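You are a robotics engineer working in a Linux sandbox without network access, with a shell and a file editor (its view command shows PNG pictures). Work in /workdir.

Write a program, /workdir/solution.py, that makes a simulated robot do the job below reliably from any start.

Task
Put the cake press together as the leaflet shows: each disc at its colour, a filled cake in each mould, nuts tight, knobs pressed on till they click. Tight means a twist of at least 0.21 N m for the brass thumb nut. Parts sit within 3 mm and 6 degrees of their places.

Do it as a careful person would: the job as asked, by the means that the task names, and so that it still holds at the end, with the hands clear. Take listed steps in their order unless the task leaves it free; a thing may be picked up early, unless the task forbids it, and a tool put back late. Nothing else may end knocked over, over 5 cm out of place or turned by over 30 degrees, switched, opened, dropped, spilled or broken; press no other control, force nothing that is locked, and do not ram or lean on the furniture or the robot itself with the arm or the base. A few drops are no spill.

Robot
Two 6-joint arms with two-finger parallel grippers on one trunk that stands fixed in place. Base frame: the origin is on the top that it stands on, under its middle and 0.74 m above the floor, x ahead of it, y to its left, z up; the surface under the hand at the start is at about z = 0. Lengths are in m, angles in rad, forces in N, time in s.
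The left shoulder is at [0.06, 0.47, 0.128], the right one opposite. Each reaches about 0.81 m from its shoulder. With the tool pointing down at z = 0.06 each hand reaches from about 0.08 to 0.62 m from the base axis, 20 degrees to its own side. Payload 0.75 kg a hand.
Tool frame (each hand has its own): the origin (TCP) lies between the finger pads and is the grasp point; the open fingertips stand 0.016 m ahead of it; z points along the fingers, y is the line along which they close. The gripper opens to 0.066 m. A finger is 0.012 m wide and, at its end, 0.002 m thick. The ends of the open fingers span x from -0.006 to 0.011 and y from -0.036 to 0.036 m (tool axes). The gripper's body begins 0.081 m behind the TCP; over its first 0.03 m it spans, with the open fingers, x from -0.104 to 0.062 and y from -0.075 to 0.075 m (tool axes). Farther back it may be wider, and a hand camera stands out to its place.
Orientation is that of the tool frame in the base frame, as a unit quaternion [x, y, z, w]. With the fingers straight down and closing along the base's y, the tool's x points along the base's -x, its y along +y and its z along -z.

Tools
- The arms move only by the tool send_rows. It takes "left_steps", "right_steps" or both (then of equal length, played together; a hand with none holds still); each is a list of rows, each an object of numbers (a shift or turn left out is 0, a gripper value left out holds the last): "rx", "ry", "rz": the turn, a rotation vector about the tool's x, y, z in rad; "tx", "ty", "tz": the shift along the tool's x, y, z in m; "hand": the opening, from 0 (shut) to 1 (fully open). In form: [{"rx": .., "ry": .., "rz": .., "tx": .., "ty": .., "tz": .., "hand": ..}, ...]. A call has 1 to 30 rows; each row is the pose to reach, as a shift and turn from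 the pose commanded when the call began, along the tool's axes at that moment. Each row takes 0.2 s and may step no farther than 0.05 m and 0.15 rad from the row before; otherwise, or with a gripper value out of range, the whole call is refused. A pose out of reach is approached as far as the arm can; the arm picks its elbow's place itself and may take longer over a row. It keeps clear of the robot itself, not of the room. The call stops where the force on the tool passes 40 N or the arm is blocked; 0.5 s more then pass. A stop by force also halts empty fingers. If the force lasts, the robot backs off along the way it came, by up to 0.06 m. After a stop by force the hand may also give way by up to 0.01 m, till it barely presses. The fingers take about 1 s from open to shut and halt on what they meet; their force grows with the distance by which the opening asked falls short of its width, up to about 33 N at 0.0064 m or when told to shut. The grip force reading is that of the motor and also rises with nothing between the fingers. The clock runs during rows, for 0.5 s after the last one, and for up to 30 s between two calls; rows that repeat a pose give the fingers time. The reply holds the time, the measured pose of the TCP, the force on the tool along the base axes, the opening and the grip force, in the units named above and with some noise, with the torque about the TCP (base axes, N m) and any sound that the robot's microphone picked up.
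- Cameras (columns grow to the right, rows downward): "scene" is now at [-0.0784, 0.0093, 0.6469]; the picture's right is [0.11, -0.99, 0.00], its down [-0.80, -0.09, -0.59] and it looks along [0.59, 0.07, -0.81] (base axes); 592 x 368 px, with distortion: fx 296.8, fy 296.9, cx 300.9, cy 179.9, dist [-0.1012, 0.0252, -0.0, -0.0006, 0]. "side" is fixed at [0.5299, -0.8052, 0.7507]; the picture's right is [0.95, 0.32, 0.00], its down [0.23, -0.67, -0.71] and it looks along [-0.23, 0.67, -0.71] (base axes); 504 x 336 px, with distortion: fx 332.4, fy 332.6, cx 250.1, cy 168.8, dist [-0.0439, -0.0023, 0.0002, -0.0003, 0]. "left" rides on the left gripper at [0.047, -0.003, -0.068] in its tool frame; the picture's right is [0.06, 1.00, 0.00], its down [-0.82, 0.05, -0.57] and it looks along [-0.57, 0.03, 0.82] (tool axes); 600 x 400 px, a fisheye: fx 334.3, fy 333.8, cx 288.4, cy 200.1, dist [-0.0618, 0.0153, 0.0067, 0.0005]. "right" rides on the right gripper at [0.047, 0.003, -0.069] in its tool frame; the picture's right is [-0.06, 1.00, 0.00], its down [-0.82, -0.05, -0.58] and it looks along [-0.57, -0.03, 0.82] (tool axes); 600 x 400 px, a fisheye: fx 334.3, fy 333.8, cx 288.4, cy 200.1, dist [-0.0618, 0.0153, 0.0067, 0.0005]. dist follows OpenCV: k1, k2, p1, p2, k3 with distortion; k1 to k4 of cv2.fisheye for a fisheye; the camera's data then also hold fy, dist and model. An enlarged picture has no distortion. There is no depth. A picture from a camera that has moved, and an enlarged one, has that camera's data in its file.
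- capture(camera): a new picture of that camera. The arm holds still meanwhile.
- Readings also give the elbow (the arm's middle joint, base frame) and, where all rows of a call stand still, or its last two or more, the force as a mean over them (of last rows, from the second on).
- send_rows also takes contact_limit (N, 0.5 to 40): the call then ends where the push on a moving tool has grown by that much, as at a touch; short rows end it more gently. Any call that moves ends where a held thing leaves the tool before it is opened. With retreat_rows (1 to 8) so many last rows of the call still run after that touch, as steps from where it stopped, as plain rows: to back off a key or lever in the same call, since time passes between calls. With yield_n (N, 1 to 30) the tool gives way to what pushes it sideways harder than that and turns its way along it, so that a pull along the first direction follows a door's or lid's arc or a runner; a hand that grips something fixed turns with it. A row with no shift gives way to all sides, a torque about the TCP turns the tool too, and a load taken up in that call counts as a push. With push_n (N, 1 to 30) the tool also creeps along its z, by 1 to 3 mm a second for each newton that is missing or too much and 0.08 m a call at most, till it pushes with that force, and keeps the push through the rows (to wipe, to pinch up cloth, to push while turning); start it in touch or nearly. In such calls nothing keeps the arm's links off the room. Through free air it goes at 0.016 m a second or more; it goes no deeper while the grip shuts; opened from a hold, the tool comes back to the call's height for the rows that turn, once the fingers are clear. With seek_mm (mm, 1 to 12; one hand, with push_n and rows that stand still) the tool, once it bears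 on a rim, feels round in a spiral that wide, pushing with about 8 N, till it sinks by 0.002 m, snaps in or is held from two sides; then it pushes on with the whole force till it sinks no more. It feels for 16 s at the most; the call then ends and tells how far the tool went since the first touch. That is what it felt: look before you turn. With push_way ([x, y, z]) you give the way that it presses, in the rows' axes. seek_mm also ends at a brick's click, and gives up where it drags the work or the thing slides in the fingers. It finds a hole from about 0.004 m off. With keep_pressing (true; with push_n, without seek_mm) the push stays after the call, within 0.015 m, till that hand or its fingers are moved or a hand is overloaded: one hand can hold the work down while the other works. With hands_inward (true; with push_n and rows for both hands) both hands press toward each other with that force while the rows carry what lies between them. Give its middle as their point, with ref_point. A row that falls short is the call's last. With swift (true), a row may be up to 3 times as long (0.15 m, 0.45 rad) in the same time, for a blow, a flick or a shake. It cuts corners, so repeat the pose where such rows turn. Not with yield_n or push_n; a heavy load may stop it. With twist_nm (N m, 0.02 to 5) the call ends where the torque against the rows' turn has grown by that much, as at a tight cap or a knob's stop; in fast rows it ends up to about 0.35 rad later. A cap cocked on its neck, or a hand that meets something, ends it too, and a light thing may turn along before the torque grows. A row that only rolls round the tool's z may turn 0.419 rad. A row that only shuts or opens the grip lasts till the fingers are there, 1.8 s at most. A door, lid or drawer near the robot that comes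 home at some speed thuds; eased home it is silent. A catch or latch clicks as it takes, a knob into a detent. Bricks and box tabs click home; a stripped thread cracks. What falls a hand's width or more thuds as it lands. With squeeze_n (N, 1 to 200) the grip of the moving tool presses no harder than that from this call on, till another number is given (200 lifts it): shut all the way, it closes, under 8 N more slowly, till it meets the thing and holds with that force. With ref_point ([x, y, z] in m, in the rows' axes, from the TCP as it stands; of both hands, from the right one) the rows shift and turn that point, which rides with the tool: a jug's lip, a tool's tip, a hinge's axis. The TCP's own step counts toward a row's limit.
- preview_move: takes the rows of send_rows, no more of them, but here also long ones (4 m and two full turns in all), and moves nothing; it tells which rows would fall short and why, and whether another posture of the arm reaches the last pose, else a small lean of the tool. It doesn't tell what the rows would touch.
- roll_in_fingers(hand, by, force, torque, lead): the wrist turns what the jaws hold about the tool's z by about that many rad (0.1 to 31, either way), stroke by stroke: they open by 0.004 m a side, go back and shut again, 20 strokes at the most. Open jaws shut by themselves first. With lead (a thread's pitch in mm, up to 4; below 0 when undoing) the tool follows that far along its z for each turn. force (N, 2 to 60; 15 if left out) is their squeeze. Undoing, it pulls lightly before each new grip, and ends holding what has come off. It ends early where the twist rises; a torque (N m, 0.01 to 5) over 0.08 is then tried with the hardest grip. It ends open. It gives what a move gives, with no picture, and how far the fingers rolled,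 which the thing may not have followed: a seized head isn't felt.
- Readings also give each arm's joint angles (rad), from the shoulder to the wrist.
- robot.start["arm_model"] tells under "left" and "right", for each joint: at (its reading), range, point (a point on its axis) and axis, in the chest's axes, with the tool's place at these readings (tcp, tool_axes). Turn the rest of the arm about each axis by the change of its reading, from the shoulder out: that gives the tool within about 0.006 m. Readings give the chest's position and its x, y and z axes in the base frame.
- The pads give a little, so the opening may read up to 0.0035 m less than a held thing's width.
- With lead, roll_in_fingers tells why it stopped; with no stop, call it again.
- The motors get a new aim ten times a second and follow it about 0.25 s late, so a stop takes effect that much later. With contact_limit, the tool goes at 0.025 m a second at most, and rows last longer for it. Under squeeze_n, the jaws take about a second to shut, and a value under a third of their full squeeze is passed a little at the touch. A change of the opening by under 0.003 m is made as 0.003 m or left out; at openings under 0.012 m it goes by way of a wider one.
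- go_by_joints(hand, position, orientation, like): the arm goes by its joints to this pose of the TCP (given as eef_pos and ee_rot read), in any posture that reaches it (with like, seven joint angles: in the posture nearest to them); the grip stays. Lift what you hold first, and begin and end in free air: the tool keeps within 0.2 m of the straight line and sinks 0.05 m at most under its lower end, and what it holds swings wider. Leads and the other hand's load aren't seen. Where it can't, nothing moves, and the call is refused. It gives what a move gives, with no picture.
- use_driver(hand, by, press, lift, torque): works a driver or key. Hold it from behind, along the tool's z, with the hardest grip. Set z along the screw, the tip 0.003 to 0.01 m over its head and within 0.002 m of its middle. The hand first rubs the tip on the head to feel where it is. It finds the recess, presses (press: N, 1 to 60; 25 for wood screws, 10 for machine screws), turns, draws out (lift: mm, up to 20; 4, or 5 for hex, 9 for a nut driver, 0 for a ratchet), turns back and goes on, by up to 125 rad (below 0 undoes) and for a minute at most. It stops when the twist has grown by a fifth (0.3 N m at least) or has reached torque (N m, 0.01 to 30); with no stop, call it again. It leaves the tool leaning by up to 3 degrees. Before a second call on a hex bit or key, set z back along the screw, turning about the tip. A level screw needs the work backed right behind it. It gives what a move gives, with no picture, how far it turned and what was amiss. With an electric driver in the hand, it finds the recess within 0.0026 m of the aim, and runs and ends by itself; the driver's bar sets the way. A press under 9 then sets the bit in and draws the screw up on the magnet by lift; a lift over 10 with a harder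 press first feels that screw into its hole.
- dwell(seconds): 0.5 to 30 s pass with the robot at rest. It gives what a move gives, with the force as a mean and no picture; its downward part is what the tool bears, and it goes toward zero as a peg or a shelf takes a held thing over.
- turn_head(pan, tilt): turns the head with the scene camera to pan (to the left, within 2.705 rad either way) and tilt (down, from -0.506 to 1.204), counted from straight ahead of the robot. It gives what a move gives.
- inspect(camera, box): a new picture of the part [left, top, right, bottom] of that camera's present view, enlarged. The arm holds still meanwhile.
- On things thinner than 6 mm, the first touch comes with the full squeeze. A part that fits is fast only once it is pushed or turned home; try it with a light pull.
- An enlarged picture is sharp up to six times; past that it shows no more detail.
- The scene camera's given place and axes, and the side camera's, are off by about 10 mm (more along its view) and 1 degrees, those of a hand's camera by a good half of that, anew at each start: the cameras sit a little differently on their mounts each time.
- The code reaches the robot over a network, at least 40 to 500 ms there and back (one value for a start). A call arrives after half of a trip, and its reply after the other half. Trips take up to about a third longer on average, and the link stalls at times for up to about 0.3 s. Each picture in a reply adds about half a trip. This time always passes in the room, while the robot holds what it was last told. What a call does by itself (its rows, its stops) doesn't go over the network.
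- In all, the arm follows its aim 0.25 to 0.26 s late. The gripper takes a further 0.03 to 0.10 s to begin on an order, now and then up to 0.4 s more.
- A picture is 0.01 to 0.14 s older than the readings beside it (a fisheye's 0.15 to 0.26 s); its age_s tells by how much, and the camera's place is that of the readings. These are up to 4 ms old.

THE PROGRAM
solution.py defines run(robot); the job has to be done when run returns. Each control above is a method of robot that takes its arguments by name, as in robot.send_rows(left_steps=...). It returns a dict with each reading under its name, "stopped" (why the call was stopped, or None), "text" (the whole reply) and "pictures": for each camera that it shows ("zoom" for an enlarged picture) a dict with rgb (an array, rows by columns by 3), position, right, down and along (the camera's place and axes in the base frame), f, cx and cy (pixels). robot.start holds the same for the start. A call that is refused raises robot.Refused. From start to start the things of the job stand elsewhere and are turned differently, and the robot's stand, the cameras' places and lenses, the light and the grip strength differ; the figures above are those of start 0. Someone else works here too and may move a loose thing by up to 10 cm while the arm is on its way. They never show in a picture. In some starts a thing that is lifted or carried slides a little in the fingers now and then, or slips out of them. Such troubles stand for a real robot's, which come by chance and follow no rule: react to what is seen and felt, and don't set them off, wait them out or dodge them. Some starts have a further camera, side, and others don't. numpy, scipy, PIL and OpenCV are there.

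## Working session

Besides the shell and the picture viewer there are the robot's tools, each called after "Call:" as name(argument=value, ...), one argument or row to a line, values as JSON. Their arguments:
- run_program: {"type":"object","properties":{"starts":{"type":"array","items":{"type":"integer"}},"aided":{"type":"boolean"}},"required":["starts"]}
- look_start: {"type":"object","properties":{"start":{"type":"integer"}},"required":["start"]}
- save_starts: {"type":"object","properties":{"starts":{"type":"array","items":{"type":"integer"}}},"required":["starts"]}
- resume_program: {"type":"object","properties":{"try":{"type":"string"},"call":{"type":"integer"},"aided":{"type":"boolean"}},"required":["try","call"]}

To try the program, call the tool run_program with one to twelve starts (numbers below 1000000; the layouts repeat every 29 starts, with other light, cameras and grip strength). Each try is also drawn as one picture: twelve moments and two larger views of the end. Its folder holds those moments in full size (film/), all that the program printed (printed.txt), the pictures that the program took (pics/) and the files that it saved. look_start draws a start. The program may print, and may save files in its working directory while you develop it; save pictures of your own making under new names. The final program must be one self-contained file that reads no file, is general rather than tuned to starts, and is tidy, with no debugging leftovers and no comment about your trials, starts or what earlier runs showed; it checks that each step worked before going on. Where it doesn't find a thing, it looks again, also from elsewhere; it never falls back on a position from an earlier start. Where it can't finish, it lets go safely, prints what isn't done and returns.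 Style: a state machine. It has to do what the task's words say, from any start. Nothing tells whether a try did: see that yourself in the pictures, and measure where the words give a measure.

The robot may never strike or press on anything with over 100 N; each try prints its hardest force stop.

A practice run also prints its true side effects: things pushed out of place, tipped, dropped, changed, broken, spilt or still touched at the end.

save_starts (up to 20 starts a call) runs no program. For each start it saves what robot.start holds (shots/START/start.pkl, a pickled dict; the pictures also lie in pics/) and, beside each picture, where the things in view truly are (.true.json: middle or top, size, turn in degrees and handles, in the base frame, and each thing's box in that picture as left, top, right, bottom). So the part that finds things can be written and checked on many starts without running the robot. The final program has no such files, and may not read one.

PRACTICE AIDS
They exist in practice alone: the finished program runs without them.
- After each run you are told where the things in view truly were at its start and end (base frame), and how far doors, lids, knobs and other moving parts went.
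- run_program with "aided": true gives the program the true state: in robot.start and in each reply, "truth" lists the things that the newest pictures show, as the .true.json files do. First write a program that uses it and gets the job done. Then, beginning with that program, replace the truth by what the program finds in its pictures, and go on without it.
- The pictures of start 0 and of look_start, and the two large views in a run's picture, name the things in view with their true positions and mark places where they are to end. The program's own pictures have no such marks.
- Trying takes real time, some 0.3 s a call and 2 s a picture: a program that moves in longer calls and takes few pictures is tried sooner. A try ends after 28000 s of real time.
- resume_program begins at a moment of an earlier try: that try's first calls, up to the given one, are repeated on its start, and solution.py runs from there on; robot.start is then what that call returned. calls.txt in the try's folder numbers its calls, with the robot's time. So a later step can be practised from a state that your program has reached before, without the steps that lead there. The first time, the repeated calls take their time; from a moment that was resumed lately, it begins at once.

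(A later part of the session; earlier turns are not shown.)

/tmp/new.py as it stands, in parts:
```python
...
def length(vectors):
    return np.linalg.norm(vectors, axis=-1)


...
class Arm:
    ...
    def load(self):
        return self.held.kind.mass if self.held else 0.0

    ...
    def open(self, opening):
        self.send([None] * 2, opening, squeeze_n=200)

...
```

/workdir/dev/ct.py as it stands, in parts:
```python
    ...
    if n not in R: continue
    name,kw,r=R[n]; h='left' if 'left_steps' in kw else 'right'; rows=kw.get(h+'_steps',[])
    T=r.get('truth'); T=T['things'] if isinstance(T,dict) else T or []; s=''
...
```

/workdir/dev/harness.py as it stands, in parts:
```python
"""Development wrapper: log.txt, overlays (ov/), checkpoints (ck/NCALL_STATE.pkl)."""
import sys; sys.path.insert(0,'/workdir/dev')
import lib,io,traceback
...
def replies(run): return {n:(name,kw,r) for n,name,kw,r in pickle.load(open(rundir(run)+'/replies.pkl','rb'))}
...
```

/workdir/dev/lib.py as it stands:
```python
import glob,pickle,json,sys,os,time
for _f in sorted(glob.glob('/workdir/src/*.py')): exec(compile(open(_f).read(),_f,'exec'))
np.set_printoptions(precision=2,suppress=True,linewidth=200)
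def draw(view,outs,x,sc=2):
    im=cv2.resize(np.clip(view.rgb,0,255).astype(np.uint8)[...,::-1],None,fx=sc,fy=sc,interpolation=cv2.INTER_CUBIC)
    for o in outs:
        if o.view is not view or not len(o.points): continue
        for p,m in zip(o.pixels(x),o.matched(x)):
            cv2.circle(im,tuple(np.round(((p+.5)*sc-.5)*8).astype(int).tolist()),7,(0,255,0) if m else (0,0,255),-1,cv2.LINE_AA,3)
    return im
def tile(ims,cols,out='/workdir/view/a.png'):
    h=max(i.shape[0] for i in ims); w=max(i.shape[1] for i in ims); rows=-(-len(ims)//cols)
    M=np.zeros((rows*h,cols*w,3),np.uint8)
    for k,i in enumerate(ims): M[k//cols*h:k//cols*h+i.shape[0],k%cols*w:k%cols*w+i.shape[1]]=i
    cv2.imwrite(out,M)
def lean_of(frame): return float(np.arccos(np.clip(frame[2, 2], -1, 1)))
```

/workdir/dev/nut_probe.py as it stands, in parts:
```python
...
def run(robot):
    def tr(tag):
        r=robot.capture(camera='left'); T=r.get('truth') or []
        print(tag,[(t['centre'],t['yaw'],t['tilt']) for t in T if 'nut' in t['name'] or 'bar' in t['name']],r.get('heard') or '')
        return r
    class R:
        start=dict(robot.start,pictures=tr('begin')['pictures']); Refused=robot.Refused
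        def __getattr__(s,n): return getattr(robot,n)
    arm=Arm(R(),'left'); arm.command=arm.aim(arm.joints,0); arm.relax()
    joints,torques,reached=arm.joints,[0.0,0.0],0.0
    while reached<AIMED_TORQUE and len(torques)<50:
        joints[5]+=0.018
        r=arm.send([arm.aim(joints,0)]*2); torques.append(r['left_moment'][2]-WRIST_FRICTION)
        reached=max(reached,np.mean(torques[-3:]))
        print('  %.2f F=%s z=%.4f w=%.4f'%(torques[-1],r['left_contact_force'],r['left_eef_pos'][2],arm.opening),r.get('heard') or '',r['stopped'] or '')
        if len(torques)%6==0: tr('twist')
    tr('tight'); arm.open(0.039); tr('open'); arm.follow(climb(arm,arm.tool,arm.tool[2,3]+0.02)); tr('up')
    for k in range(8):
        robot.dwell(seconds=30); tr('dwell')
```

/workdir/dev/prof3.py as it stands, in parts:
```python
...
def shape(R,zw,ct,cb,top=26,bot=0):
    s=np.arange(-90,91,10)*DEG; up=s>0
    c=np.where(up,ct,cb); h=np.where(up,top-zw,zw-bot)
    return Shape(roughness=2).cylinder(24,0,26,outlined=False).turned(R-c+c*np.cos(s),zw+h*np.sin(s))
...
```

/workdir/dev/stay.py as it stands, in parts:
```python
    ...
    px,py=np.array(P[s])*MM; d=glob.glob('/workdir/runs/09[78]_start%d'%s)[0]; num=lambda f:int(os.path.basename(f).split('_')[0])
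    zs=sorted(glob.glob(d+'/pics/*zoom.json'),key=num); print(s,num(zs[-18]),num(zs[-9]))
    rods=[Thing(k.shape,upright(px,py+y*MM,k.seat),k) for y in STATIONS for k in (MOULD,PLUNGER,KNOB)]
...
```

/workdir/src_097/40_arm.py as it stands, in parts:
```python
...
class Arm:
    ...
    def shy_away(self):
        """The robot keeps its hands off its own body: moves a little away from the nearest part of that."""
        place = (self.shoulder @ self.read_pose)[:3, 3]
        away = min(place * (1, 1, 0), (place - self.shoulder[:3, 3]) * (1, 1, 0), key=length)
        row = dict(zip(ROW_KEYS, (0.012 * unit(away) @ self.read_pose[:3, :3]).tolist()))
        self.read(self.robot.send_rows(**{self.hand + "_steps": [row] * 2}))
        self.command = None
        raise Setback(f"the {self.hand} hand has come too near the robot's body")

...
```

Call:
resume_program(
  try="098_start238",
  call=1150,
  aided=true,
)

```text
start 238: the program ran to its end; ended at 2439 s after 161 calls; force stops 0; side effects: none; picture: runs/102_start238/film.png
truly, at the start (base frame, m): red pattern disc middle [0.384, 0.263, 0.007], turned -73.0 degrees; tall ring mould middle [0.257, 0.416, 0.025], turned -167.0 degrees; filled cake middle [0.245, -0.415, 0.017], turned -100.0 degrees; plunger middle [0.285, -0.272, 0.057], turned -168.0 degrees; yellow pattern disc middle [0.445, 0.042, 0.007], turned 171.0 degrees; tall ring mould middle [0.385, 0.349, 0.025], turned -94.0 degrees; filled cake middle [0.319, -0.429, 0.017], turned -30.0 degrees; plunger middle [0.397, -0.247, 0.057], turned -56.0 degrees; green pattern disc middle [0.259, 0.267, 0.007], turned 93.0 degrees; tall ring mould middle [0.392, 0.451, 0.025], turned 168.0 degrees; filled cake middle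 [0.393, -0.442, 0.017], turned 40.0 degrees; plunger middle [0.536, -0.334, 0.057], turned -53.0 degrees; guide bar middle [0.139, -0.041, 0.006], turned 101.0 degrees; black knob middle [0.233, 0.198, 0.014], turned 57.0 degrees; black knob middle [0.06, 0.154, 0.014], turned 13.0 degrees; black knob middle [0.141, 0.246, 0.014], turned -7.0 degrees
truly, at the end (base frame, m): tall ring mould middle [0.3, -0.117, 0.041], turned 124.0 degrees; plunger middle [0.299, 0.046, 0.113], turned -137.0 degrees; tall ring mould middle [0.3, 0.047, 0.041], turned -133.0 degrees; plunger middle [0.3, -0.036, 0.113], turned -29.0 degrees; tall ring mould middle [0.3, -0.036, 0.041], turned -42.0 degrees; plunger middle [0.3, -0.116, 0.113], turned -12.0 degrees; guide bar middle [0.3, -0.035, 0.108], turned -90.0 degrees; black knob middle [0.3, -0.116, 0.171], turned 6.0 degrees; black knob middle [0.3, -0.036, 0.171], turned -28.0 degrees; black knob middle [0.299, 0.046, 0.171], turned 29.0 degrees; brass thumb nut middle [0.3, 0.103, 0.123], turned -49.0 degrees; brass thumb nut middle [0.3, -0.173, 0.123], turned 72.0 degrees; narrow steel tray middle [0.319, -0.429, 0.006], turned -100.0 degrees
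begin [('black knob', [0.3, -0.116, 0.171], 6.0, 0), ('black knob', [0.3, -0.036, 0.171], -28.0, 0), ('black knob', [0.299, 0.046, 0.171], 29.0, 0), ('brass thumb nut', [0.3, 0.103, 0.125], -134.0, 0), ('brass thumb nut', [0.3, -0.173, 0.123], 72.0, 0)]
noted 0 0.726027397260274 [0.3  0.1  0.11] -14.322255052657702
noted 1 0.7449664429530202 [ 0.3  -0.17  0.11] -17.68476434161564
Nut 1 has not stayed as it was tightened
end [('black knob', [0.3, -0.116, 0.171], 6.0, 0), ('black knob', [0.3, -0.036, 0.171], -28.0, 0), ('black knob', [0.299, 0.046, 0.171], 29.0, 0), ('brass thumb nut', [0.3, 0.103, 0.123], -49.0, 0), ('brass thumb nut', [0.3, -0.173, 0.123], 72.0, 0)]
end [('black knob', [0.3, -0.116, 0.171], 6.0, 0), ('black knob', [0.3, -0.036, 0.171], -28.0, 0), ('black knob', [0.299, 0.046, 0.171], 29.0, 0), ('brass thumb nut', [0.3, 0.103, 0.123], -49.0, 0), ('brass thumb nut', [0.3, -0.173, 0.123], 72.0, 0)]
end [('black knob', [0.3, -0.116, 0.171], 6.0, 0), ('black knob', [0.3, -0.036, 0.171], -28.0, 0), ('black knob', [0.299, 0.046, 0.171], 29.0, 0), ('brass thumb nut', [0.3, 0.103, 0.123], -49.0, 0), ('brass thumb nut', [0.3, -0.173, 0.123], 72.0, 0)]
```

```bash
cd /workdir; grep -v "^    ov" runs/102_start238/log.txt | cut -c1-170 | tail -40; grep "^    ov" runs/102_start238/log.txt | tail -32 | cut -c1-120; python - <<'E'
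import sys; sys.path.insert(0,'/workdir/dev')
from harness import *
R=replies('102_start238')
print([(n,r['left_moment'][2]) for n,(name,kw,r) in R.items() if name=='send_rows' and 'left_steps' in kw and n>115])
print(max(length(np.array(r['left_contact_force'])) for n,(name,kw,r) in R.items() if name=='send_rows' and n>75))
E
```

```text
!! Nut 1 has not stayed as it was tightened
  INSPECT #62 t=2306 cpu=0.2 
CHOOSE #64 t=2306 cpu=4.9 nut 0 left final from [299.3 103.2 114.0] lean 0 cost 8.2
  APPROACH #64 t=2321 cpu=0.1 
  VERIFY #67 t=2321 cpu=0.0 part-goal [0.0 0.0 0.0] tilt 0.0 TRUE [0.7 -0.2 1.9] tilt 0
    #118 send_rows: stopped in row 8 (left hand): the torque grew by the amount asked; the commanded pose is now the measured one
  SCREW #67 t=2404 cpu=2.3 
  TIGHTEN #118 t=2422 cpu=0.3 
  RELEASE #133 t=2426 cpu=0.0 
  VERIFY #135 t=2426 cpu=0.1 part-goal [1.1 -0.1 -2.1] tilt 0.0 TRUE [0.7 -0.2 -0.1] tilt 0
  ACCEPT #136 t=2426 cpu=0.0 
  NOTE_NUT #136 t=2434 cpu=0.3 
CHOOSE #140 t=2434 cpu=0.0 
  INSPECT #140 t=2434 cpu=3.0 
    ov4 calibrate all m=0.80 [1.4 0.9 0.5 3.8 -3.5 -3.1]
    ov5 calibrate all m=0.76 [1.4 -0.0 -1.0 7.2 -1.3 8.6]
    ov6 calibrate all m=0.78 [0.0 2.6 -0.2 9.8 -1.3 6.2]
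    ov7 calibrate all m=0.74 [-1.9 4.7 -0.5 16.7 3.0 0.1]
    ov8 calibrate all m=0.76 [-0.5 3.5 -5.9 40.5 16.9 -10.7]
    ov9 calibrate all m=0.84 [-2.0 -1.3 3.4 -3.4 -0.7 -3.6]
    ov10 calibrate all m=0.83 [3.5 -1.7 -4.2 -4.0 -5.8 9.6]
    ov11 calibrate all m=0.84 [-0.7 0.7 -1.2 2.5 3.5 -4.8]
    ov12 calibrate all m=0.83 [-2.4 -3.9 0.1 -0.3 5.0 0.6]
    ov13 calibrate all m=0.87 [-0.9 2.7 -0.6 9.1 -0.0 -3.5]
    ov14 calibrate all m=0.79 [1.2 2.6 1.0 10.5 -4.1 -1.0]
    ov15 nut_by_lobes nut m=0.73 [1.6 0.2 -0.0 -0.0 0.0 -250.3]
    ov16 nut_by_lobes nut m=0.74 [-0.0 -0.1 -0.0 0.0 0.0 -309.0]
    ov17 has_stayed nut m=0.16 [-0.0 0.0 -0.0 -0.0 -0.0 0.0]
    ov18 has_stayed nut m=0.71 [0.0 0.0 2.2 -0.0 0.0 -55.3]
    ov19 nut_by_lobes nut m=0.83 [1.0 -0.4 0.7 0.0 0.0 280.8]
    ov20 nut_by_lobes nut m=0.82 [1.3 -0.5 -0.3 0.0 0.0 284.7]
    ov21 nut_by_lobes nut m=0.85 [1.3 -0.5 -0.2 0.0 0.0 221.6]
    ov22 nut_by_lobes nut m=0.83 [1.1 -0.3 -0.3 0.0 0.0 -350.5]
    ov23 nut_by_lobes nut m=0.83 [1.4 -0.5 -0.2 0.0 0.0 139.5]
    ov24 nut_by_lobes nut m=0.81 [1.4 -0.6 -0.1 0.0 0.0 98.3]
    ov25 nut_by_lobes nut m=0.82 [1.4 -0.6 -0.2 0.0 0.0 21.8]
    ov26 nut_by_lobes nut m=0.82 [1.3 -0.7 -0.3 0.0 0.0 -39.7]
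    ov27 nut_by_lobes nut m=0.82 [1.4 -0.8 -0.3 0.0 0.0 -104.8]
    ov28 nut_by_lobes nut m=0.83 [1.4 -0.7 -0.2 0.0 0.0 -150.2]
    ov29 nut_by_lobes nut m=0.81 [1.4 -0.8 -0.2 0.0 0.0 -188.2]
    ov30 find_placed nut m=0.56 [-0.3 0.7 -2.1 0.0 -0.0 0.0]
    ov31 nut_by_lobes nut m=0.70 [-0.1 -0.3 -0.0 0.0 0.0 197.9]
    ov32 has_stayed nut m=0.72 [0.0 -0.0 0.0 0.0 0.0 0.0]
    ov33 has_stayed nut m=0.71 [-0.0 -0.0 0.0 0.0 0.0 -0.7]
    ov34 has_stayed nut m=0.72 [0.0 -0.0 0.0 0.0 0.0 -0.0]
    ov35 has_stayed nut m=0.72 [0.0 -0.0 0.0 0.0 0.0 -1.7]
[(117, -0.07), (118, -0.27), (120, -0.01), (121, -0.01), (123, 0.0), (124, 0.01), (125, -0.03), (126, 0.03), (127, 0.25), (128, 0.28), (129, 0.29), (130, 0.31), (131, 0.31), (132, 0.34), (133, 0.37), (134, 0.03), (135, -0.01), (138, 0.03)]
14.037806096395547
```

View /workdir/runs/102_start238/film.png

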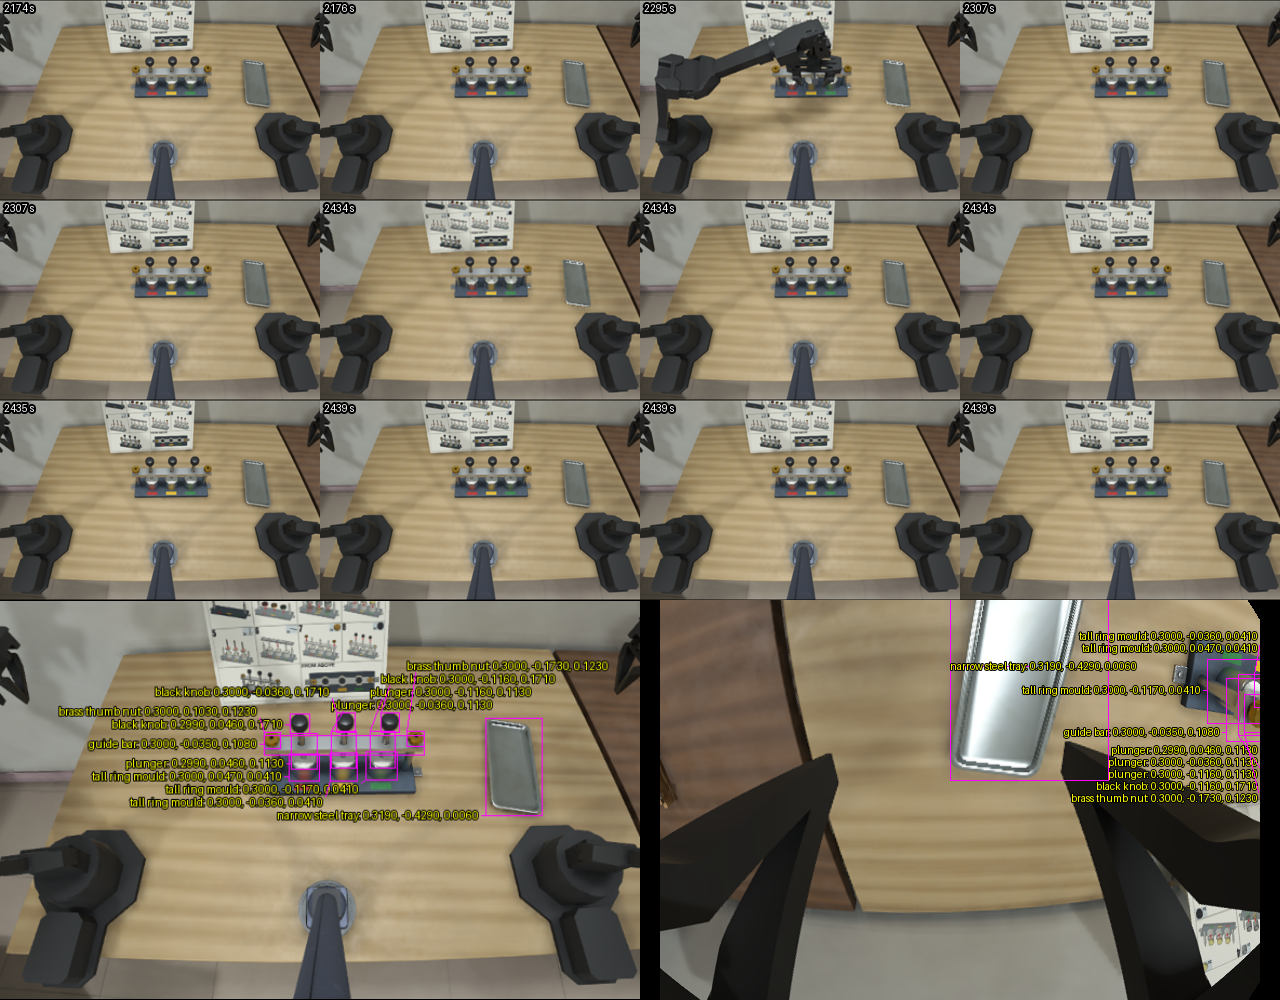

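```bash
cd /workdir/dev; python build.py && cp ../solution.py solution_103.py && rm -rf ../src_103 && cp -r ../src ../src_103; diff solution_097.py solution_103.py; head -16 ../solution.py
```

```text
2658 lines
896a897,905
> def has_stayed(nut, view, others):
>     """Whether a fixed camera still shows a nut as it was measured, and neither turned nor risen."""
>     nut = replace(nut, shape=LOBED_NUT)
>     unmoved = measure(nut, view, np.zeros(6), others)
>     unscrewed = measure(nut, view, (0, 0, 0.01, 0, 0, 0.5), others, tries=4,
>                         trials=twists(z=0.004 + span(0.004, 0.0005), rz=span(12 * DEG, 6 * DEG)))
>     return unmoved.match > max(unscrewed.match - 0.12, nut.match / 2)
> 
> 
1461a1471,1478
>     def close_up(self, place):
>         """The sharpest picture that the head's camera gives of a place."""
>         whole = View(self.robot.capture(camera="scene")["pictures"]["scene"])
>         whole.camera = self.head_error @ whole.given
>         half = whole.size / 12
>         middle = np.clip(whole.project(place), half, whole.size - half)
>         return self.enlarged([*(middle - half), *(middle + half)])
> 
1782a1800,1811
> def free_swing(stance, obstacles):
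>     """The angles between which the wrist can roll at a stance."""
>     arm = stance.arm
>     joints = arm.joints_for(stance.tool)
>     low, high = arm.limits[:, 5] + (0.03, -0.03)
>     angles = np.arange(low, high, 0.02)
>     postures = np.c_[np.tile(joints[:5], (len(angles), 1)), angles]
>     room = clearances(arm, postures, gripper_balls(stance.opening), obstacles)
>     middle, blocked = angles[np.argmax(room - 0.01 * np.abs(angles - joints[5]))], angles[room < 0.007]
>     return max(blocked[blocked < middle], default=low), min(blocked[blocked > middle], default=high)
> 
> 
1933c1962
<     PERCH_NUT SCREW TIGHTEN
---
>     PERCH_NUT SCREW TIGHTEN NOTE_NUT
1969a1999
>         self.noted_nuts = {}        # for each job, the tight nut as the head saw it
2001a2032,2036
>     @property
>     def swing(self):
>         """The angles between which the wrist turns a nut: as far apart as the knobs allow."""
>         return free_swing(self.stance, [part for part in self.bench.seated.values() if part.kind is KNOB])
> 
2126c2161
<         arm.roll(arm.limits[0, 5] + 0.03 - arm.joints[5], 0.4)
---
>         arm.roll(self.swing[0] - arm.joints[5], 0.4)
2497c2532
<             angle = min(arm.limits[1, 5] - 0.03 - arm.joints[5], 4.4 if near else 6)
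---
>             angle = min(self.swing[1] - arm.joints[5], 4.4 if near else 6)
2517a2553,2563
>     def note_nut(self):
>         """Notes how the tight nut sits, to tell in the end whether it has stayed so."""
>         bench, nut, shifts = self.bench, self.bench.seated[self.job], span(0.005, 0.0005)
>         self.use(None)
>         seat = bench.seat_of(*self.job)
>         seen = nut_by_lobes(replace(nut, frame=seat), bench.close_up(seat[:3, 3]), (0.005, 0.005, 0, 0, 0),
>                             x=shifts, y=shifts)
>         if seen.match > 0.4:
>             self.noted_nuts[self.job] = seen
>         return State.CHOOSE
> 
2552c2598
<         return State.CHOOSE
---
>         return State.NOTE_NUT if self.job[0] is NUT else State.CHOOSE
2555c2601,2602
<         """A last look at the whole press, with the hands clear."""
---
>         """A last look at the whole press, with the hands clear. A nut that has come loose is done again."""
>         bench = self.bench
2557,2559c2604,2613
<         plan = self.bench.overview()
<         for (kind, index), part in self.bench.seated.items():
<             if kind in (BAR, NUT, KNOB) and not self.bench.confirms(plan, part):
---
>         for job, nut in self.noted_nuts.items():
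>             if not has_stayed(nut, bench.close_up(bench.seat_of(*job)[:3, 3]), bench.all_but(bench.seated[job])):
>                 print(f"Nut {job[1] + 1} has not stayed as it was tightened")
>                 self.setbacks[job] += 1
>                 del self.noted_nuts[job]
>                 bench.loose.append(bench.seated.pop(job))
>                 return State.CHOOSE
>         plan = bench.overview()
>         for (kind, index), part in bench.seated.items():
>             if kind in (BAR, NUT, KNOB) and not bench.confirms(plan, part):
"""Assembles the cake press with two arms."""

import itertools
from collections import Counter
from contextlib import suppress
from copy import copy
from dataclasses import dataclass, replace
from enum import Enum
from functools import cache, cached_property, partial

import cv2
import numpy as np
from scipy.optimize import least_squares
from scipy.sparse.csgraph import dijkstra
from scipy.spatial.transform import Rotation
```

Call:
run_program(
  starts=[241,242,243,244,245,246,247,248,249,250],
  aided=false,
)

```text
start 241: the program ran to its end; ended at 2134 s after 1032 calls; force stops 0; side effects: none; picture: runs/103_start241/film.png
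truly, at the start (base frame, m): red pattern disc middle [0.437, 0.253, 0.007], turned -20.0 degrees; tall ring mould middle [0.288, 0.403, 0.025], turned 11.0 degrees; filled cake middle [0.237, -0.349, 0.017], turned -99.0 degrees; plunger middle [0.151, 0.045, 0.057], turned -93.0 degrees; yellow pattern disc middle [0.52, 0.303, 0.007], turned -67.0 degrees; tall ring mould middle [0.406, 0.337, 0.025], turned -92.0 degrees; filled cake middle [0.311, -0.362, 0.017], turned -29.0 degrees; plunger middle [0.445, -0.226, 0.057], turned -93.0 degrees; green pattern disc middle [0.322, 0.254, 0.007], turned -40.0 degrees; tall ring mould middle [0.416, 0.455, 0.025], turned -64.0 degrees; filled cake middle [0.385, -0.374, 0.017], turned 41.0 degrees; plunger middle [0.498, -0.307, 0.057], turned -77.0 degrees; guide bar middle [0.425, 0.011, 0.006], turned -78.0 degrees; black knob middle [0.167, 0.211, 0.014], turned -102.0 degrees; black knob middle [0.089, 0.25, 0.014], turned 114.0 degrees; black knob middle [0.168, 0.36, 0.014], turned -98.0 degrees
truly, at the end (base frame, m): red pattern disc middle [0.3, 0.097, 0.023], turned -41.0 degrees; tall ring mould middle [0.3, -0.066, 0.041], turned -38.0 degrees; filled cake middle [0.3, 0.015, 0.043], turned -93.0 degrees; plunger middle [0.3, 0.096, 0.113], turned -73.0 degrees; yellow pattern disc middle [0.3, 0.015, 0.023], turned -120.0 degrees; tall ring mould middle [0.3, 0.097, 0.041], turned -132.0 degrees; filled cake middle [0.3, -0.068, 0.043], turned 16.0 degrees; plunger middle [0.3, -0.066, 0.113], turned -65.0 degrees; green pattern disc middle [0.3, -0.067, 0.023], turned -59.0 degrees; tall ring mould middle [0.3, 0.015, 0.041], turned -125.0 degrees; filled cake middle [0.3, 0.097, 0.043],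 turned 91.0 degrees; plunger middle [0.3, 0.014, 0.113], turned 109.0 degrees; guide bar middle [0.3, 0.015, 0.108], turned -90.0 degrees; black knob middle [0.3, 0.014, 0.171], turned 0.0 degrees; black knob middle [0.3, 0.096, 0.171], turned 163.0 degrees; black knob middle [0.3, -0.066, 0.171], turned 176.0 degrees

start 242: the program ran to its end; ended at 2499 s after 1212 calls; force stops 0; side effects: none; picture: runs/103_start242/film.png
truly, at the start (base frame, m): red pattern disc middle [0.438, 0.227, 0.007], turned -75.0 degrees; tall ring mould middle [0.379, 0.392, 0.025], turned -77.0 degrees; filled cake middle [0.362, -0.289, 0.017], turned -107.0 degrees; plunger middle [0.248, -0.227, 0.057], turned 160.0 degrees; yellow pattern disc middle [0.478, 0.348, 0.007], turned -93.0 degrees; tall ring mould middle [0.334, 0.551, 0.025], turned 75.0 degrees; filled cake middle [0.434, -0.311, 0.017], turned -37.0 degrees; plunger middle [0.385, -0.122, 0.057], turned 112.0 degrees; green pattern disc middle [0.215, 0.384, 0.007], turned -4.0 degrees; tall ring mould middle [0.495, 0.487, 0.025], turned 16.0 degrees; filled cake middle [0.506, -0.333, 0.017], turned 33.0 degrees; plunger middle [0.462, 0.024, 0.057], turned 96.0 degrees; guide bar middle [0.196, 0.084, 0.006], turned -92.0 degrees; black knob middle [0.026, 0.172, 0.014], turned 167.0 degrees; black knob middle [0.147, 0.329, 0.014], turned -20.0 degrees; black knob middle [0.259, 0.456, 0.014], turned 138.0 degrees
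truly, at the end (base frame, m): red pattern disc middle [0.3, 0.147, 0.023], turned 50.0 degrees; tall ring mould middle [0.3, 0.065, 0.041], turned -125.0 degrees; filled cake middle [0.3, 0.064, 0.043], turned -74.0 degrees; plunger middle [0.299, 0.065, 0.113], turned -150.0 degrees; yellow pattern disc middle [0.3, 0.064, 0.023], turned -126.0 degrees; tall ring mould middle [0.3, 0.148, 0.041], turned -8.0 degrees; filled cake middle [0.3, -0.017, 0.043], turned 0.0 degrees; plunger middle [0.3, 0.147, 0.113], turned 172.0 degrees; green pattern disc middle [0.3, -0.017, 0.023], turned -29.0 degrees; tall ring mould middle [0.3, -0.017, 0.041], turned -45.0 degrees; filled cake middle [0.3, 0.147, 0.043], turned 68.0 degrees; plunger middle [0.3, -0.016, 0.113], turned 45.0 degrees; guide bar middle [0.3, 0.065, 0.108], turned -90.0 degrees; black knob middle [0.3, 0.147, 0.171], turned -104.0 degrees; black knob middle [0.3, -0.016, 0.171], turned -89.0 degrees; black knob middle [0.299, 0.065, 0.171], turned 106.0 degrees
Setback in APPROACH: the disc is not where it was
Setback in APPROACH: the mould is not where it was

start 243: the program ran to its end; ended at 2000 s after 1097 calls; force stops 0; side effects: none; picture: runs/103_start243/film.png
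truly, at the start (base frame, m): red pattern disc middle [0.318, 0.235, 0.007], turned -87.0 degrees; tall ring mould middle [0.254, 0.394, 0.025], turned -94.0 degrees; filled cake middle [0.227, -0.371, 0.017], turned -111.0 degrees; plunger middle [-0.008, -0.347, 0.057], turned -54.0 degrees; yellow pattern disc middle [0.386, 0.056, 0.007], turned -3.0 degrees; tall ring mould middle [0.342, 0.321, 0.025], turned -93.0 degrees; filled cake middle [0.297, -0.398, 0.017], turned -41.0 degrees; plunger middle [0.381, -0.082, 0.057], turned -126.0 degrees; green pattern disc middle [0.2, 0.21, 0.007], turned -149.0 degrees; tall ring mould middle [0.467, 0.22, 0.025], turned -103.0 degrees; filled cake middle [0.367, -0.425, 0.017], turned 29.0 degrees; plunger middle [0.322, -0.252, 0.057], turned 74.0 degrees; guide bar middle [0.158, -0.035, 0.006], turned -90.0 degrees; black knob middle [0.1, 0.091, 0.014], turned -76.0 degrees; black knob middle [0.067, 0.318, 0.014], turned 123.0 degrees; black knob middle [0.185, 0.391, 0.014], turned -99.0 degrees
truly, at the end (base frame, m): red pattern disc middle [0.25, 0.047, 0.023], turned -89.0 degrees; tall ring mould middle [0.25, 0.046, 0.041], turned -134.0 degrees; filled cake middle [0.25, 0.047, 0.043], turned 75.0 degrees; plunger middle [0.25, -0.036, 0.113], turned -102.0 degrees; yellow pattern disc middle [0.249, -0.035, 0.023], turned -28.0 degrees; tall ring mould middle [0.25, -0.035, 0.041], turned -133.0 degrees; filled cake middle [0.25, -0.118, 0.043], turned -2.0 degrees; plunger middle [0.25, 0.047, 0.113], turned -99.0 degrees; green pattern disc middle [0.249, -0.117, 0.023], turned -150.0 degrees; tall ring mould middle [0.25, -0.117, 0.041], turned -83.0 degrees; filled cake middle [0.25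, -0.034, 0.043], turned 83.0 degrees; plunger middle [0.249, -0.117, 0.113], turned 95.0 degrees; guide bar middle [0.25, -0.035, 0.108], turned -90.0 degrees; black knob middle [0.25, 0.047, 0.171], turned -5.0 degrees; black knob middle [0.25, -0.036, 0.171], turned -88.0 degrees; black knob middle [0.249, -0.117, 0.171], turned 162.0 degrees

start 244: the program ran to its end; ended at 2250 s after 1098 calls; force stops 0; side effects: none; picture: runs/103_start244/film.png
truly, at the start (base frame, m): red pattern disc middle [0.319, 0.232, 0.007], turned 154.0 degrees; tall ring mould middle [0.252, 0.396, 0.025], turned -87.0 degrees; filled cake middle [0.266, -0.371, 0.017], turned -89.0 degrees; plunger middle [0.341, -0.241, 0.057], turned -159.0 degrees; yellow pattern disc middle [0.359, 0.123, 0.007], turned -142.0 degrees; tall ring mould middle [0.344, 0.319, 0.025], turned -95.0 degrees; filled cake middle [0.341, -0.37, 0.017], turned -19.0 degrees; plunger middle [0.402, -0.145, 0.057], turned 132.0 degrees; green pattern disc middle [0.153, 0.225, 0.007], turned 96.0 degrees; tall ring mould middle [0.372, 0.438, 0.025], turned -125.0 degrees; filled cake middle [0.416, -0.369, 0.017], turned 51.0 degrees; plunger middle [0.386, 0.022, 0.057], turned -157.0 degrees; guide bar middle [0.11, -0.01, 0.006], turned 95.0 degrees; black knob middle [-0.037, 0.095, 0.014], turned -31.0 degrees; black knob middle [0.107, 0.335, 0.014], turned 102.0 degrees; black knob middle [0.178, 0.379, 0.014], turned 52.0 degrees
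truly, at the end (base frame, m): red pattern disc middle [0.25, 0.096, 0.023], turned 153.0 degrees; tall ring mould middle [0.249, 0.015, 0.041], turned -137.0 degrees; filled cake middle [0.25, -0.066, 0.043], turned -62.0 degrees; plunger middle [0.248, 0.015, 0.113], turned -130.0 degrees; yellow pattern disc middle [0.25, 0.014, 0.023], turned -163.0 degrees; tall ring mould middle [0.25, 0.096, 0.041], turned -123.0 degrees; filled cake middle [0.25, 0.097, 0.043], turned 34.0 degrees; plunger middle [0.249, -0.068, 0.113], turned 162.0 degrees; green pattern disc middle [0.25, -0.067, 0.023], turned 105.0 degrees; tall ring mould middle [0.25, -0.068, 0.041], turned 176.0 degrees; filled cake middle [0.249, 0.014, 0.043], turned 100.0 degrees; plunger middle [0.25, 0.097, 0.113], turned -167.0 degrees; guide bar middle [0.25, 0.014, 0.108], turned 90.0 degrees; black knob middle [0.25, 0.097, 0.171], turned 180.0 degrees; black knob middle [0.249, -0.068, 0.171], turned 32.0 degrees; black knob middle [0.248, 0.015, 0.171], turned 111.0 degrees
Setback in APPROACH: the plunger is not where it was

start 245: the program ran to its end; ended at 2151 s after 1169 calls; force stops 0; side effects: none; picture: runs/103_start245/film.png
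truly, at the start (base frame, m): red pattern disc middle [0.41, 0.069, 0.007], turned 155.0 degrees; tall ring mould middle [0.304, 0.312, 0.025], turned -82.0 degrees; filled cake middle [0.365, -0.332, 0.017], turned -113.0 degrees; plunger middle [0.023, -0.306, 0.057], turned -86.0 degrees; yellow pattern disc middle [0.391, 0.206, 0.007], turned 120.0 degrees; tall ring mould middle [0.385, 0.331, 0.025], turned -93.0 degrees; filled cake middle [0.434, -0.361, 0.017], turned -43.0 degrees; plunger middle [0.165, -0.267, 0.057], turned 148.0 degrees; green pattern disc middle [0.308, 0.208, 0.007], turned -80.0 degrees; tall ring mould middle [0.493, 0.327, 0.025], turned -110.0 degrees; filled cake middle [0.503, -0.39, 0.017], turned 27.0 degrees; plunger middle [0.443, -0.117, 0.057], turned 179.0 degrees; guide bar middle [0.155, -0.002, 0.006], turned 100.0 degrees; black knob middle [0.164, 0.204, 0.014], turned -173.0 degrees; black knob middle [0.22, 0.226, 0.014], turned 55.0 degrees; black knob middle [0.089, 0.306, 0.014], turned -115.0 degrees
truly, at the end (base frame, m): red pattern disc middle [0.299, 0.048, 0.023], turned 155.0 degrees; tall ring mould middle [0.3, -0.035, 0.041], turned -120.0 degrees; filled cake middle [0.3, -0.035, 0.043], turned -62.0 degrees; plunger middle [0.3, 0.047, 0.113], turned -123.0 degrees; yellow pattern disc middle [0.301, -0.036, 0.023], turned 91.0 degrees; tall ring mould middle [0.3, -0.118, 0.041], turned -179.0 degrees; filled cake middle [0.3, 0.048, 0.043], turned 9.0 degrees; plunger middle [0.3, -0.035, 0.113], turned 147.0 degrees; green pattern disc middle [0.301, -0.117, 0.023], turned 120.0 degrees; tall ring mould middle [0.299, 0.047, 0.041], turned -154.0 degrees; filled cake middle [0.3, -0.118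, 0.043], turned 76.0 degrees; plunger middle [0.3, -0.117, 0.113], turned -162.0 degrees; guide bar middle [0.3, -0.036, 0.108], turned 90.0 degrees; black knob middle [0.3, -0.035, 0.171], turned 128.0 degrees; black knob middle [0.3, -0.117, 0.171], turned -4.0 degrees; black knob middle [0.3, 0.047, 0.171], turned -68.0 degrees
Setback in APPROACH: the disc is not where it was
Setback in CARRY: the right arm was stopped: stopped in row 7 (right hand): the held thing left the tool; the commanded pose is now the measured one
Setback in CARRY: the cake is not in the fingers as it was

start 246: the program ran to its end; ended at 2427 s after 1213 calls; force stops 0; side effects: none; picture: runs/103_start246/film.png
truly, at the start (base frame, m): red pattern disc middle [0.41, 0.218, 0.007], turned -55.0 degrees; tall ring mould middle [0.317, 0.428, 0.025], turned 170.0 degrees; filled cake middle [0.267, -0.314, 0.017], turned -100.0 degrees; plunger middle [0.057, -0.253, 0.057], turned -93.0 degrees; yellow pattern disc middle [0.539, 0.314, 0.007], turned -112.0 degrees; tall ring mould middle [0.395, 0.542, 0.025], turned -169.0 degrees; filled cake middle [0.341, -0.328, 0.017], turned -30.0 degrees; plunger middle [0.369, -0.207, 0.057], turned -86.0 degrees; green pattern disc middle [0.295, 0.296, 0.007], turned 110.0 degrees; tall ring mould middle [0.516, 0.398, 0.025], turned 89.0 degrees; filled cake middle [0.415, -0.342, 0.017], turned 40.0 degrees; plunger middle [0.429, -0.083, 0.057], turned 114.0 degrees; guide bar middle [0.208, 0.065, 0.006], turned -90.0 degrees; black knob middle [0.148, 0.199, 0.014], turned -115.0 degrees; black knob middle [0.09, 0.337, 0.014], turned -64.0 degrees; black knob middle [0.213, 0.387, 0.014], turned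 172.0 degrees
truly, at the end (base frame, m): red pattern disc middle [0.301, 0.147, 0.023], turned -65.0 degrees; tall ring mould middle [0.301, 0.147, 0.041], turned 121.0 degrees; filled cake middle [0.301, -0.017, 0.043], turned -83.0 degrees; plunger middle [0.3, -0.017, 0.113], turned -125.0 degrees; yellow pattern disc middle [0.301, 0.065, 0.023], turned -81.0 degrees; tall ring mould middle [0.301, -0.017, 0.041], turned 119.0 degrees; filled cake middle [0.301, 0.065, 0.043], turned 160.0 degrees; plunger middle [0.3, 0.147, 0.113], turned -15.0 degrees; green pattern disc middle [0.301, -0.016, 0.023], turned 60.0 degrees; tall ring mould middle [0.3, 0.065, 0.041], turned 39.0 degrees; filled cake middle [0.3, 0.147, 0.043], turned -100.0 degrees; plunger middle [0.299, 0.065, 0.113], turned 167.0 degrees; guide bar middle [0.301, 0.066, 0.108], turned -90.0 degrees; black knob middle [0.3, 0.147, 0.171], turned -65.0 degrees; black knob middle [0.3, -0.017, 0.171], turned -114.0 degrees; black knob middle [0.299, 0.065, 0.171], turned 170.0 degrees
Setback in APPROACH: the mould is not where it was
Setback in GRASP: the right arm was stopped: stopped in row 6 (right hand): the held thing left the tool; the commanded pose is now the measured one
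Setback in CARRY: the cake is not in the fingers as it was

start 247: the program ran to its end; ended at 2185 s after 1106 calls; force stops 0; side effects: none; picture: runs/103_start247/film.png
truly, at the start (base frame, m): red pattern disc middle [0.397, 0.206, 0.007], turned -142.0 degrees; tall ring mould middle [0.296, 0.283, 0.025], turned 134.0 degrees; filled cake middle [0.304, -0.49, 0.017], turned -59.0 degrees; plunger middle [0.597, -0.302, 0.057], turned 1.0 degrees; yellow pattern disc middle [0.418, 0.064, 0.007], turned -30.0 degrees; tall ring mould middle [0.394, 0.307, 0.025], turned -103.0 degrees; filled cake middle [0.369, -0.452, 0.017], turned 11.0 degrees; plunger middle [0.422, -0.155, 0.057], turned -99.0 degrees; green pattern disc middle [0.302, 0.191, 0.007], turned -47.0 degrees; tall ring mould middle [0.538, 0.288, 0.025], turned -115.0 degrees; filled cake middle [0.433, -0.414, 0.017], turned 81.0 degrees; plunger middle [0.358, -0.29, 0.057], turned -79.0 degrees; guide bar middle [0.14, -0.006, 0.006], turned -99.0 degrees; black knob middle [0.046, 0.157, 0.014], turned 156.0 degrees; black knob middle [0.104, 0.292, 0.014], turned 22.0 degrees; black knob middle [0.183, 0.341, 0.014], turned -34.0 degrees
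truly, at the end (base frame, m): red pattern disc middle [0.3, 0.048, 0.023], turned -153.0 degrees; tall ring mould middle [0.3, -0.035, 0.041], turned -93.0 degrees; filled cake middle [0.3, -0.118, 0.043], turned 7.0 degrees; plunger middle [0.3, -0.116, 0.113], turned -148.0 degrees; yellow pattern disc middle [0.3, -0.036, 0.023], turned -33.0 degrees; tall ring mould middle [0.3, -0.117, 0.041], turned -149.0 degrees; filled cake middle [0.3, -0.036, 0.043], turned 68.0 degrees; plunger middle [0.3, 0.046, 0.113], turned -69.0 degrees; green pattern disc middle [0.3, -0.118, 0.023], turned 90.0 degrees; tall ring mould middle [0.3, 0.047, 0.041], turned -159.0 degrees; filled cake middle [0.301, 0.047, 0.043], turned 123.0 degrees; plunger middle [0.3, -0.034, 0.113], turned -48.0 degrees; guide bar middle [0.3, -0.035, 0.108], turned -90.0 degrees; black knob middle [0.3, 0.046, 0.171], turned -145.0 degrees; black knob middle [0.3, -0.116, 0.171], turned -33.0 degrees; black knob middle [0.3, -0.034, 0.171], turned -112.0 degrees
Setback in APPROACH: the nut is not where it was

start 248: the program ran to its end; ended at 2396 s after 1178 calls; force stops 0; side effects: none; picture: runs/103_start248/film.png
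truly, at the start (base frame, m): red pattern disc middle [0.21, 0.137, 0.007], turned 95.0 degrees; tall ring mould middle [0.184, 0.347, 0.025], turned 32.0 degrees; filled cake middle [0.281, -0.485, 0.017], turned -80.0 degrees; plunger middle [0.382, -0.168, 0.057], turned -143.0 degrees; yellow pattern disc middle [0.334, 0.193, 0.007], turned -120.0 degrees; tall ring mould middle [0.281, 0.327, 0.025], turned -145.0 degrees; filled cake middle [0.355, -0.473, 0.017], turned -10.0 degrees; plunger middle [0.345, 0.06, 0.057], turned -113.0 degrees; green pattern disc middle [0.238, 0.225, 0.007], turned 49.0 degrees; tall ring mould middle [0.451, 0.294, 0.025], turned 140.0 degrees; filled cake middle [0.429, -0.46, 0.017], turned 60.0 degrees; plunger middle [0.076, -0.326, 0.057], turned -172.0 degrees; guide bar middle [0.152, -0.075, 0.006], turned -94.0 degrees; black knob middle [0.048, 0.095, 0.014], turned 131.0 degrees; black knob middle [0.026, 0.176, 0.014], turned 38.0 degrees; black knob middle [0.064, 0.276, 0.014], turned -96.0 degrees
truly, at the end (base frame, m): red pattern disc middle [0.25, -0.003, 0.023], turned 143.0 degrees; tall ring mould middle [0.251, -0.167, 0.041], turned -58.0 degrees; filled cake middle [0.25, -0.167, 0.043], turned 2.0 degrees; plunger middle [0.25, -0.004, 0.113], turned -114.0 degrees; yellow pattern disc middle [0.249, -0.084, 0.023], turned -148.0 degrees; tall ring mould middle [0.25, -0.004, 0.041], turned -174.0 degrees; filled cake middle [0.25, -0.084, 0.043], turned 43.0 degrees; plunger middle [0.251, -0.167, 0.113], turned -162.0 degrees; green pattern disc middle [0.25, -0.167, 0.023], turned 92.0 degrees; tall ring mould middle [0.25, -0.085, 0.041], turned 92.0 degrees; filled cake middle [0.25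, -0.002, 0.043], turned 128.0 degrees; plunger middle [0.25, -0.085, 0.113], turned 159.0 degrees; guide bar middle [0.25, -0.086, 0.108], turned -90.0 degrees; black knob middle [0.25, -0.085, 0.171], turned 52.0 degrees; black knob middle [0.251, -0.167, 0.171], turned -149.0 degrees; black knob middle [0.249, -0.004, 0.171], turned 43.0 degrees
Setback in APPROACH: the knob is not where it was

start 249: the program ran to its end; ended at 2051 s after 1128 calls; force stops 0; side effects: none; picture: runs/103_start249/film.png
truly, at the start (base frame, m): red pattern disc middle [0.38, 0.146, 0.007], turned -67.0 degrees; tall ring mould middle [0.267, 0.316, 0.025], turned -127.0 degrees; filled cake middle [0.234, -0.44, 0.017], turned -106.0 degrees; plunger middle [0.207, -0.295, 0.057], turned 84.0 degrees; yellow pattern disc middle [0.531, 0.187, 0.007], turned -109.0 degrees; tall ring mould middle [0.344, 0.45, 0.025], turned 55.0 degrees; filled cake middle [0.306, -0.46, 0.017], turned -36.0 degrees; plunger middle [0.411, -0.275, 0.057], turned 7.0 degrees; green pattern disc middle [0.267, 0.202, 0.007], turned 152.0 degrees; tall ring mould middle [0.454, 0.316, 0.025], turned 168.0 degrees; filled cake middle [0.378, -0.481, 0.017], turned 34.0 degrees; plunger middle [0.384, -0.188, 0.057], turned -170.0 degrees; guide bar middle [0.207, -0.028, 0.006], turned -90.0 degrees; black knob middle [0.109, 0.13, 0.014], turned 129.0 degrees; black knob middle [0.167, 0.195, 0.014], turned -5.0 degrees; black knob middle [0.155, 0.283, 0.014], turned 112.0 degrees
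truly, at the end (base frame, m): red pattern disc middle [0.299, 0.047, 0.023], turned -98.0 degrees; tall ring mould middle [0.299, -0.035, 0.041], turned 124.0 degrees; filled cake middle [0.299, -0.036, 0.043], turned -55.0 degrees; plunger middle [0.3, -0.035, 0.113], turned 96.0 degrees; tall ring mould middle [0.3, -0.117, 0.041], turned -45.0 degrees; filled cake middle [0.299, 0.047, 0.043], turned 30.0 degrees; plunger middle [0.3, 0.047, 0.113], turned 47.0 degrees; green pattern disc middle [0.3, -0.116, 0.023], turned 14.0 degrees; tall ring mould middle [0.3, 0.046, 0.041], turned 128.0 degrees; filled cake middle [0.3, -0.117, 0.043], turned 93.0 degrees; plunger middle [0.3, -0.117, 0.113], turned -147.0 degrees; guide bar middle [0.299, -0.036, 0.108], turned -90.0 degrees; black knob middle [0.3, -0.117, 0.171], turned 69.0 degrees; black knob middle [0.3, 0.047, 0.171], turned 37.0 degrees; black knob middle [0.3, -0.035, 0.171], turned 42.0 degrees; brass thumb nut middle [0.3, 0.103, 0.123], turned 40.0 degrees
Setback in APPROACH: the disc is not where it was

start 250: the program ran to its end; ended at 1980 s after 1064 calls; force stops 0; side effects: none; picture: runs/103_start250/film.png
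truly, at the start (base frame, m): red pattern disc middle [0.312, 0.223, 0.007], turned -96.0 degrees; tall ring mould middle [0.301, 0.393, 0.025], turned 167.0 degrees; filled cake middle [0.221, -0.429, 0.017], turned -89.0 degrees; plunger middle [0.101, -0.339, 0.057], turned -52.0 degrees; yellow pattern disc middle [0.388, 0.109, 0.007], turned -4.0 degrees; tall ring mould middle [0.299, 0.311, 0.025], turned -90.0 degrees; filled cake middle [0.296, -0.427, 0.017], turned -19.0 degrees; plunger middle [0.387, -0.119, 0.057], turned -82.0 degrees; green pattern disc middle [0.205, 0.221, 0.007], turned -114.0 degrees; tall ring mould middle [0.417, 0.362, 0.025], turned -93.0 degrees; filled cake middle [0.371, -0.426, 0.017], turned 51.0 degrees; plunger middle [0.35, -0.271, 0.057], turned 155.0 degrees; guide bar middle [0.123, -0.009, 0.006], turned -96.0 degrees; black knob middle [-0.012, 0.124, 0.014], turned -41.0 degrees; black knob middle [0.185, 0.298, 0.014], turned 180.0 degrees; black knob middle [-0.061, 0.243, 0.014], turned -8.0 degrees
truly, at the end (base frame, m): red pattern disc middle [0.251, 0.047, 0.023], turned -95.0 degrees; tall ring mould middle [0.25, -0.036, 0.041], turned 117.0 degrees; filled cake middle [0.25, -0.117, 0.043], turned -54.0 degrees; plunger middle [0.25, -0.117, 0.113], turned -62.0 degrees; yellow pattern disc middle [0.25, -0.036, 0.023], turned -25.0 degrees; tall ring mould middle [0.25, 0.046, 0.041], turned -121.0 degrees; filled cake middle [0.251, -0.036, 0.043], turned 43.0 degrees; plunger middle [0.25, 0.046, 0.113], turned -62.0 degrees; green pattern disc middle [0.251, -0.117, 0.023], turned -125.0 degrees; tall ring mould middle [0.25, -0.117, 0.041], turned 166.0 degrees; filled cake middle [0.25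, 0.047, 0.043], turned 105.0 degrees; plunger middle [0.251, -0.036, 0.113], turned -166.0 degrees; guide bar middle [0.251, -0.035, 0.108], turned -90.0 degrees; black knob middle [0.25, -0.117, 0.171], turned -41.0 degrees; black knob middle [0.251, -0.036, 0.171], turned -58.0 degrees; black knob middle [0.25, 0.046, 0.171], turned 101.0 degrees
```

```bash
cd /workdir/dev; cmp ../solution.py solution_103.py && cmp ../solution.py ../runs/103_start250/solution.py && echo same
cat > closeups.py <<'E'
from lib import *
num=lambda f:int(os.path.basename(f).split('_')[0])
ims=[];ends=[]
for s in range(241,251):
    d='/workdir/runs/103_start%d'%s
    fs=[f for f in sorted(glob.glob(d+'/pics/*zoom.json'),key=num) if json.load(open(f))['f']>1400]
    print(s,[num(f) for f in fs])
    for k in (0,2,1,3):
        im=cv2.imread(fs[k][:-4]+'png'); h,w=im.shape[:2]; c=im[h//2-95:h//2+55,w//2-75:w//2+75].copy()
        cv2.putText(c,'%d n%d %s'%(s,k%2+1,'end' if k>1 else 'tight'),(2,12),0,.42,(0,255,255),1); ims.append(c)
    e=cv2.imread(sorted(glob.glob(d+'/film/*.png'))[-1]); e=cv2.resize(e,(444,276),interpolation=cv2.INTER_AREA); cv2.putText(e,str(s),(4,16),0,.6,(0,255,255),2); ends.append(e)
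tile(ims,8,'/workdir/view/b.png'); tile(ends,3,'/workdir/view/c.png')
E
timeout 60 python closeups.py
timeout 100 python cakes.py 103 241:300,15 242:300,65 243:250,-35 244:250,15 245:300,-35 246:300,65 247:300,-35 248:250,-85 249:300,-35 250:250,-35
```

```text
same
241 [750, 850, 1086, 1088]
242 [927, 1033, 1268, 1270]
243 [819, 906, 1151, 1153]
244 [806, 901, 1153, 1155]
245 [866, 958, 1224, 1226]
246 [872, 1021, 1269, 1271]
247 [782, 892, 1159, 1161]
248 [840, 960, 1231, 1233]
249 [798, 902, 1181, 1183]
250 [781, 868, 1117, 1119]
```

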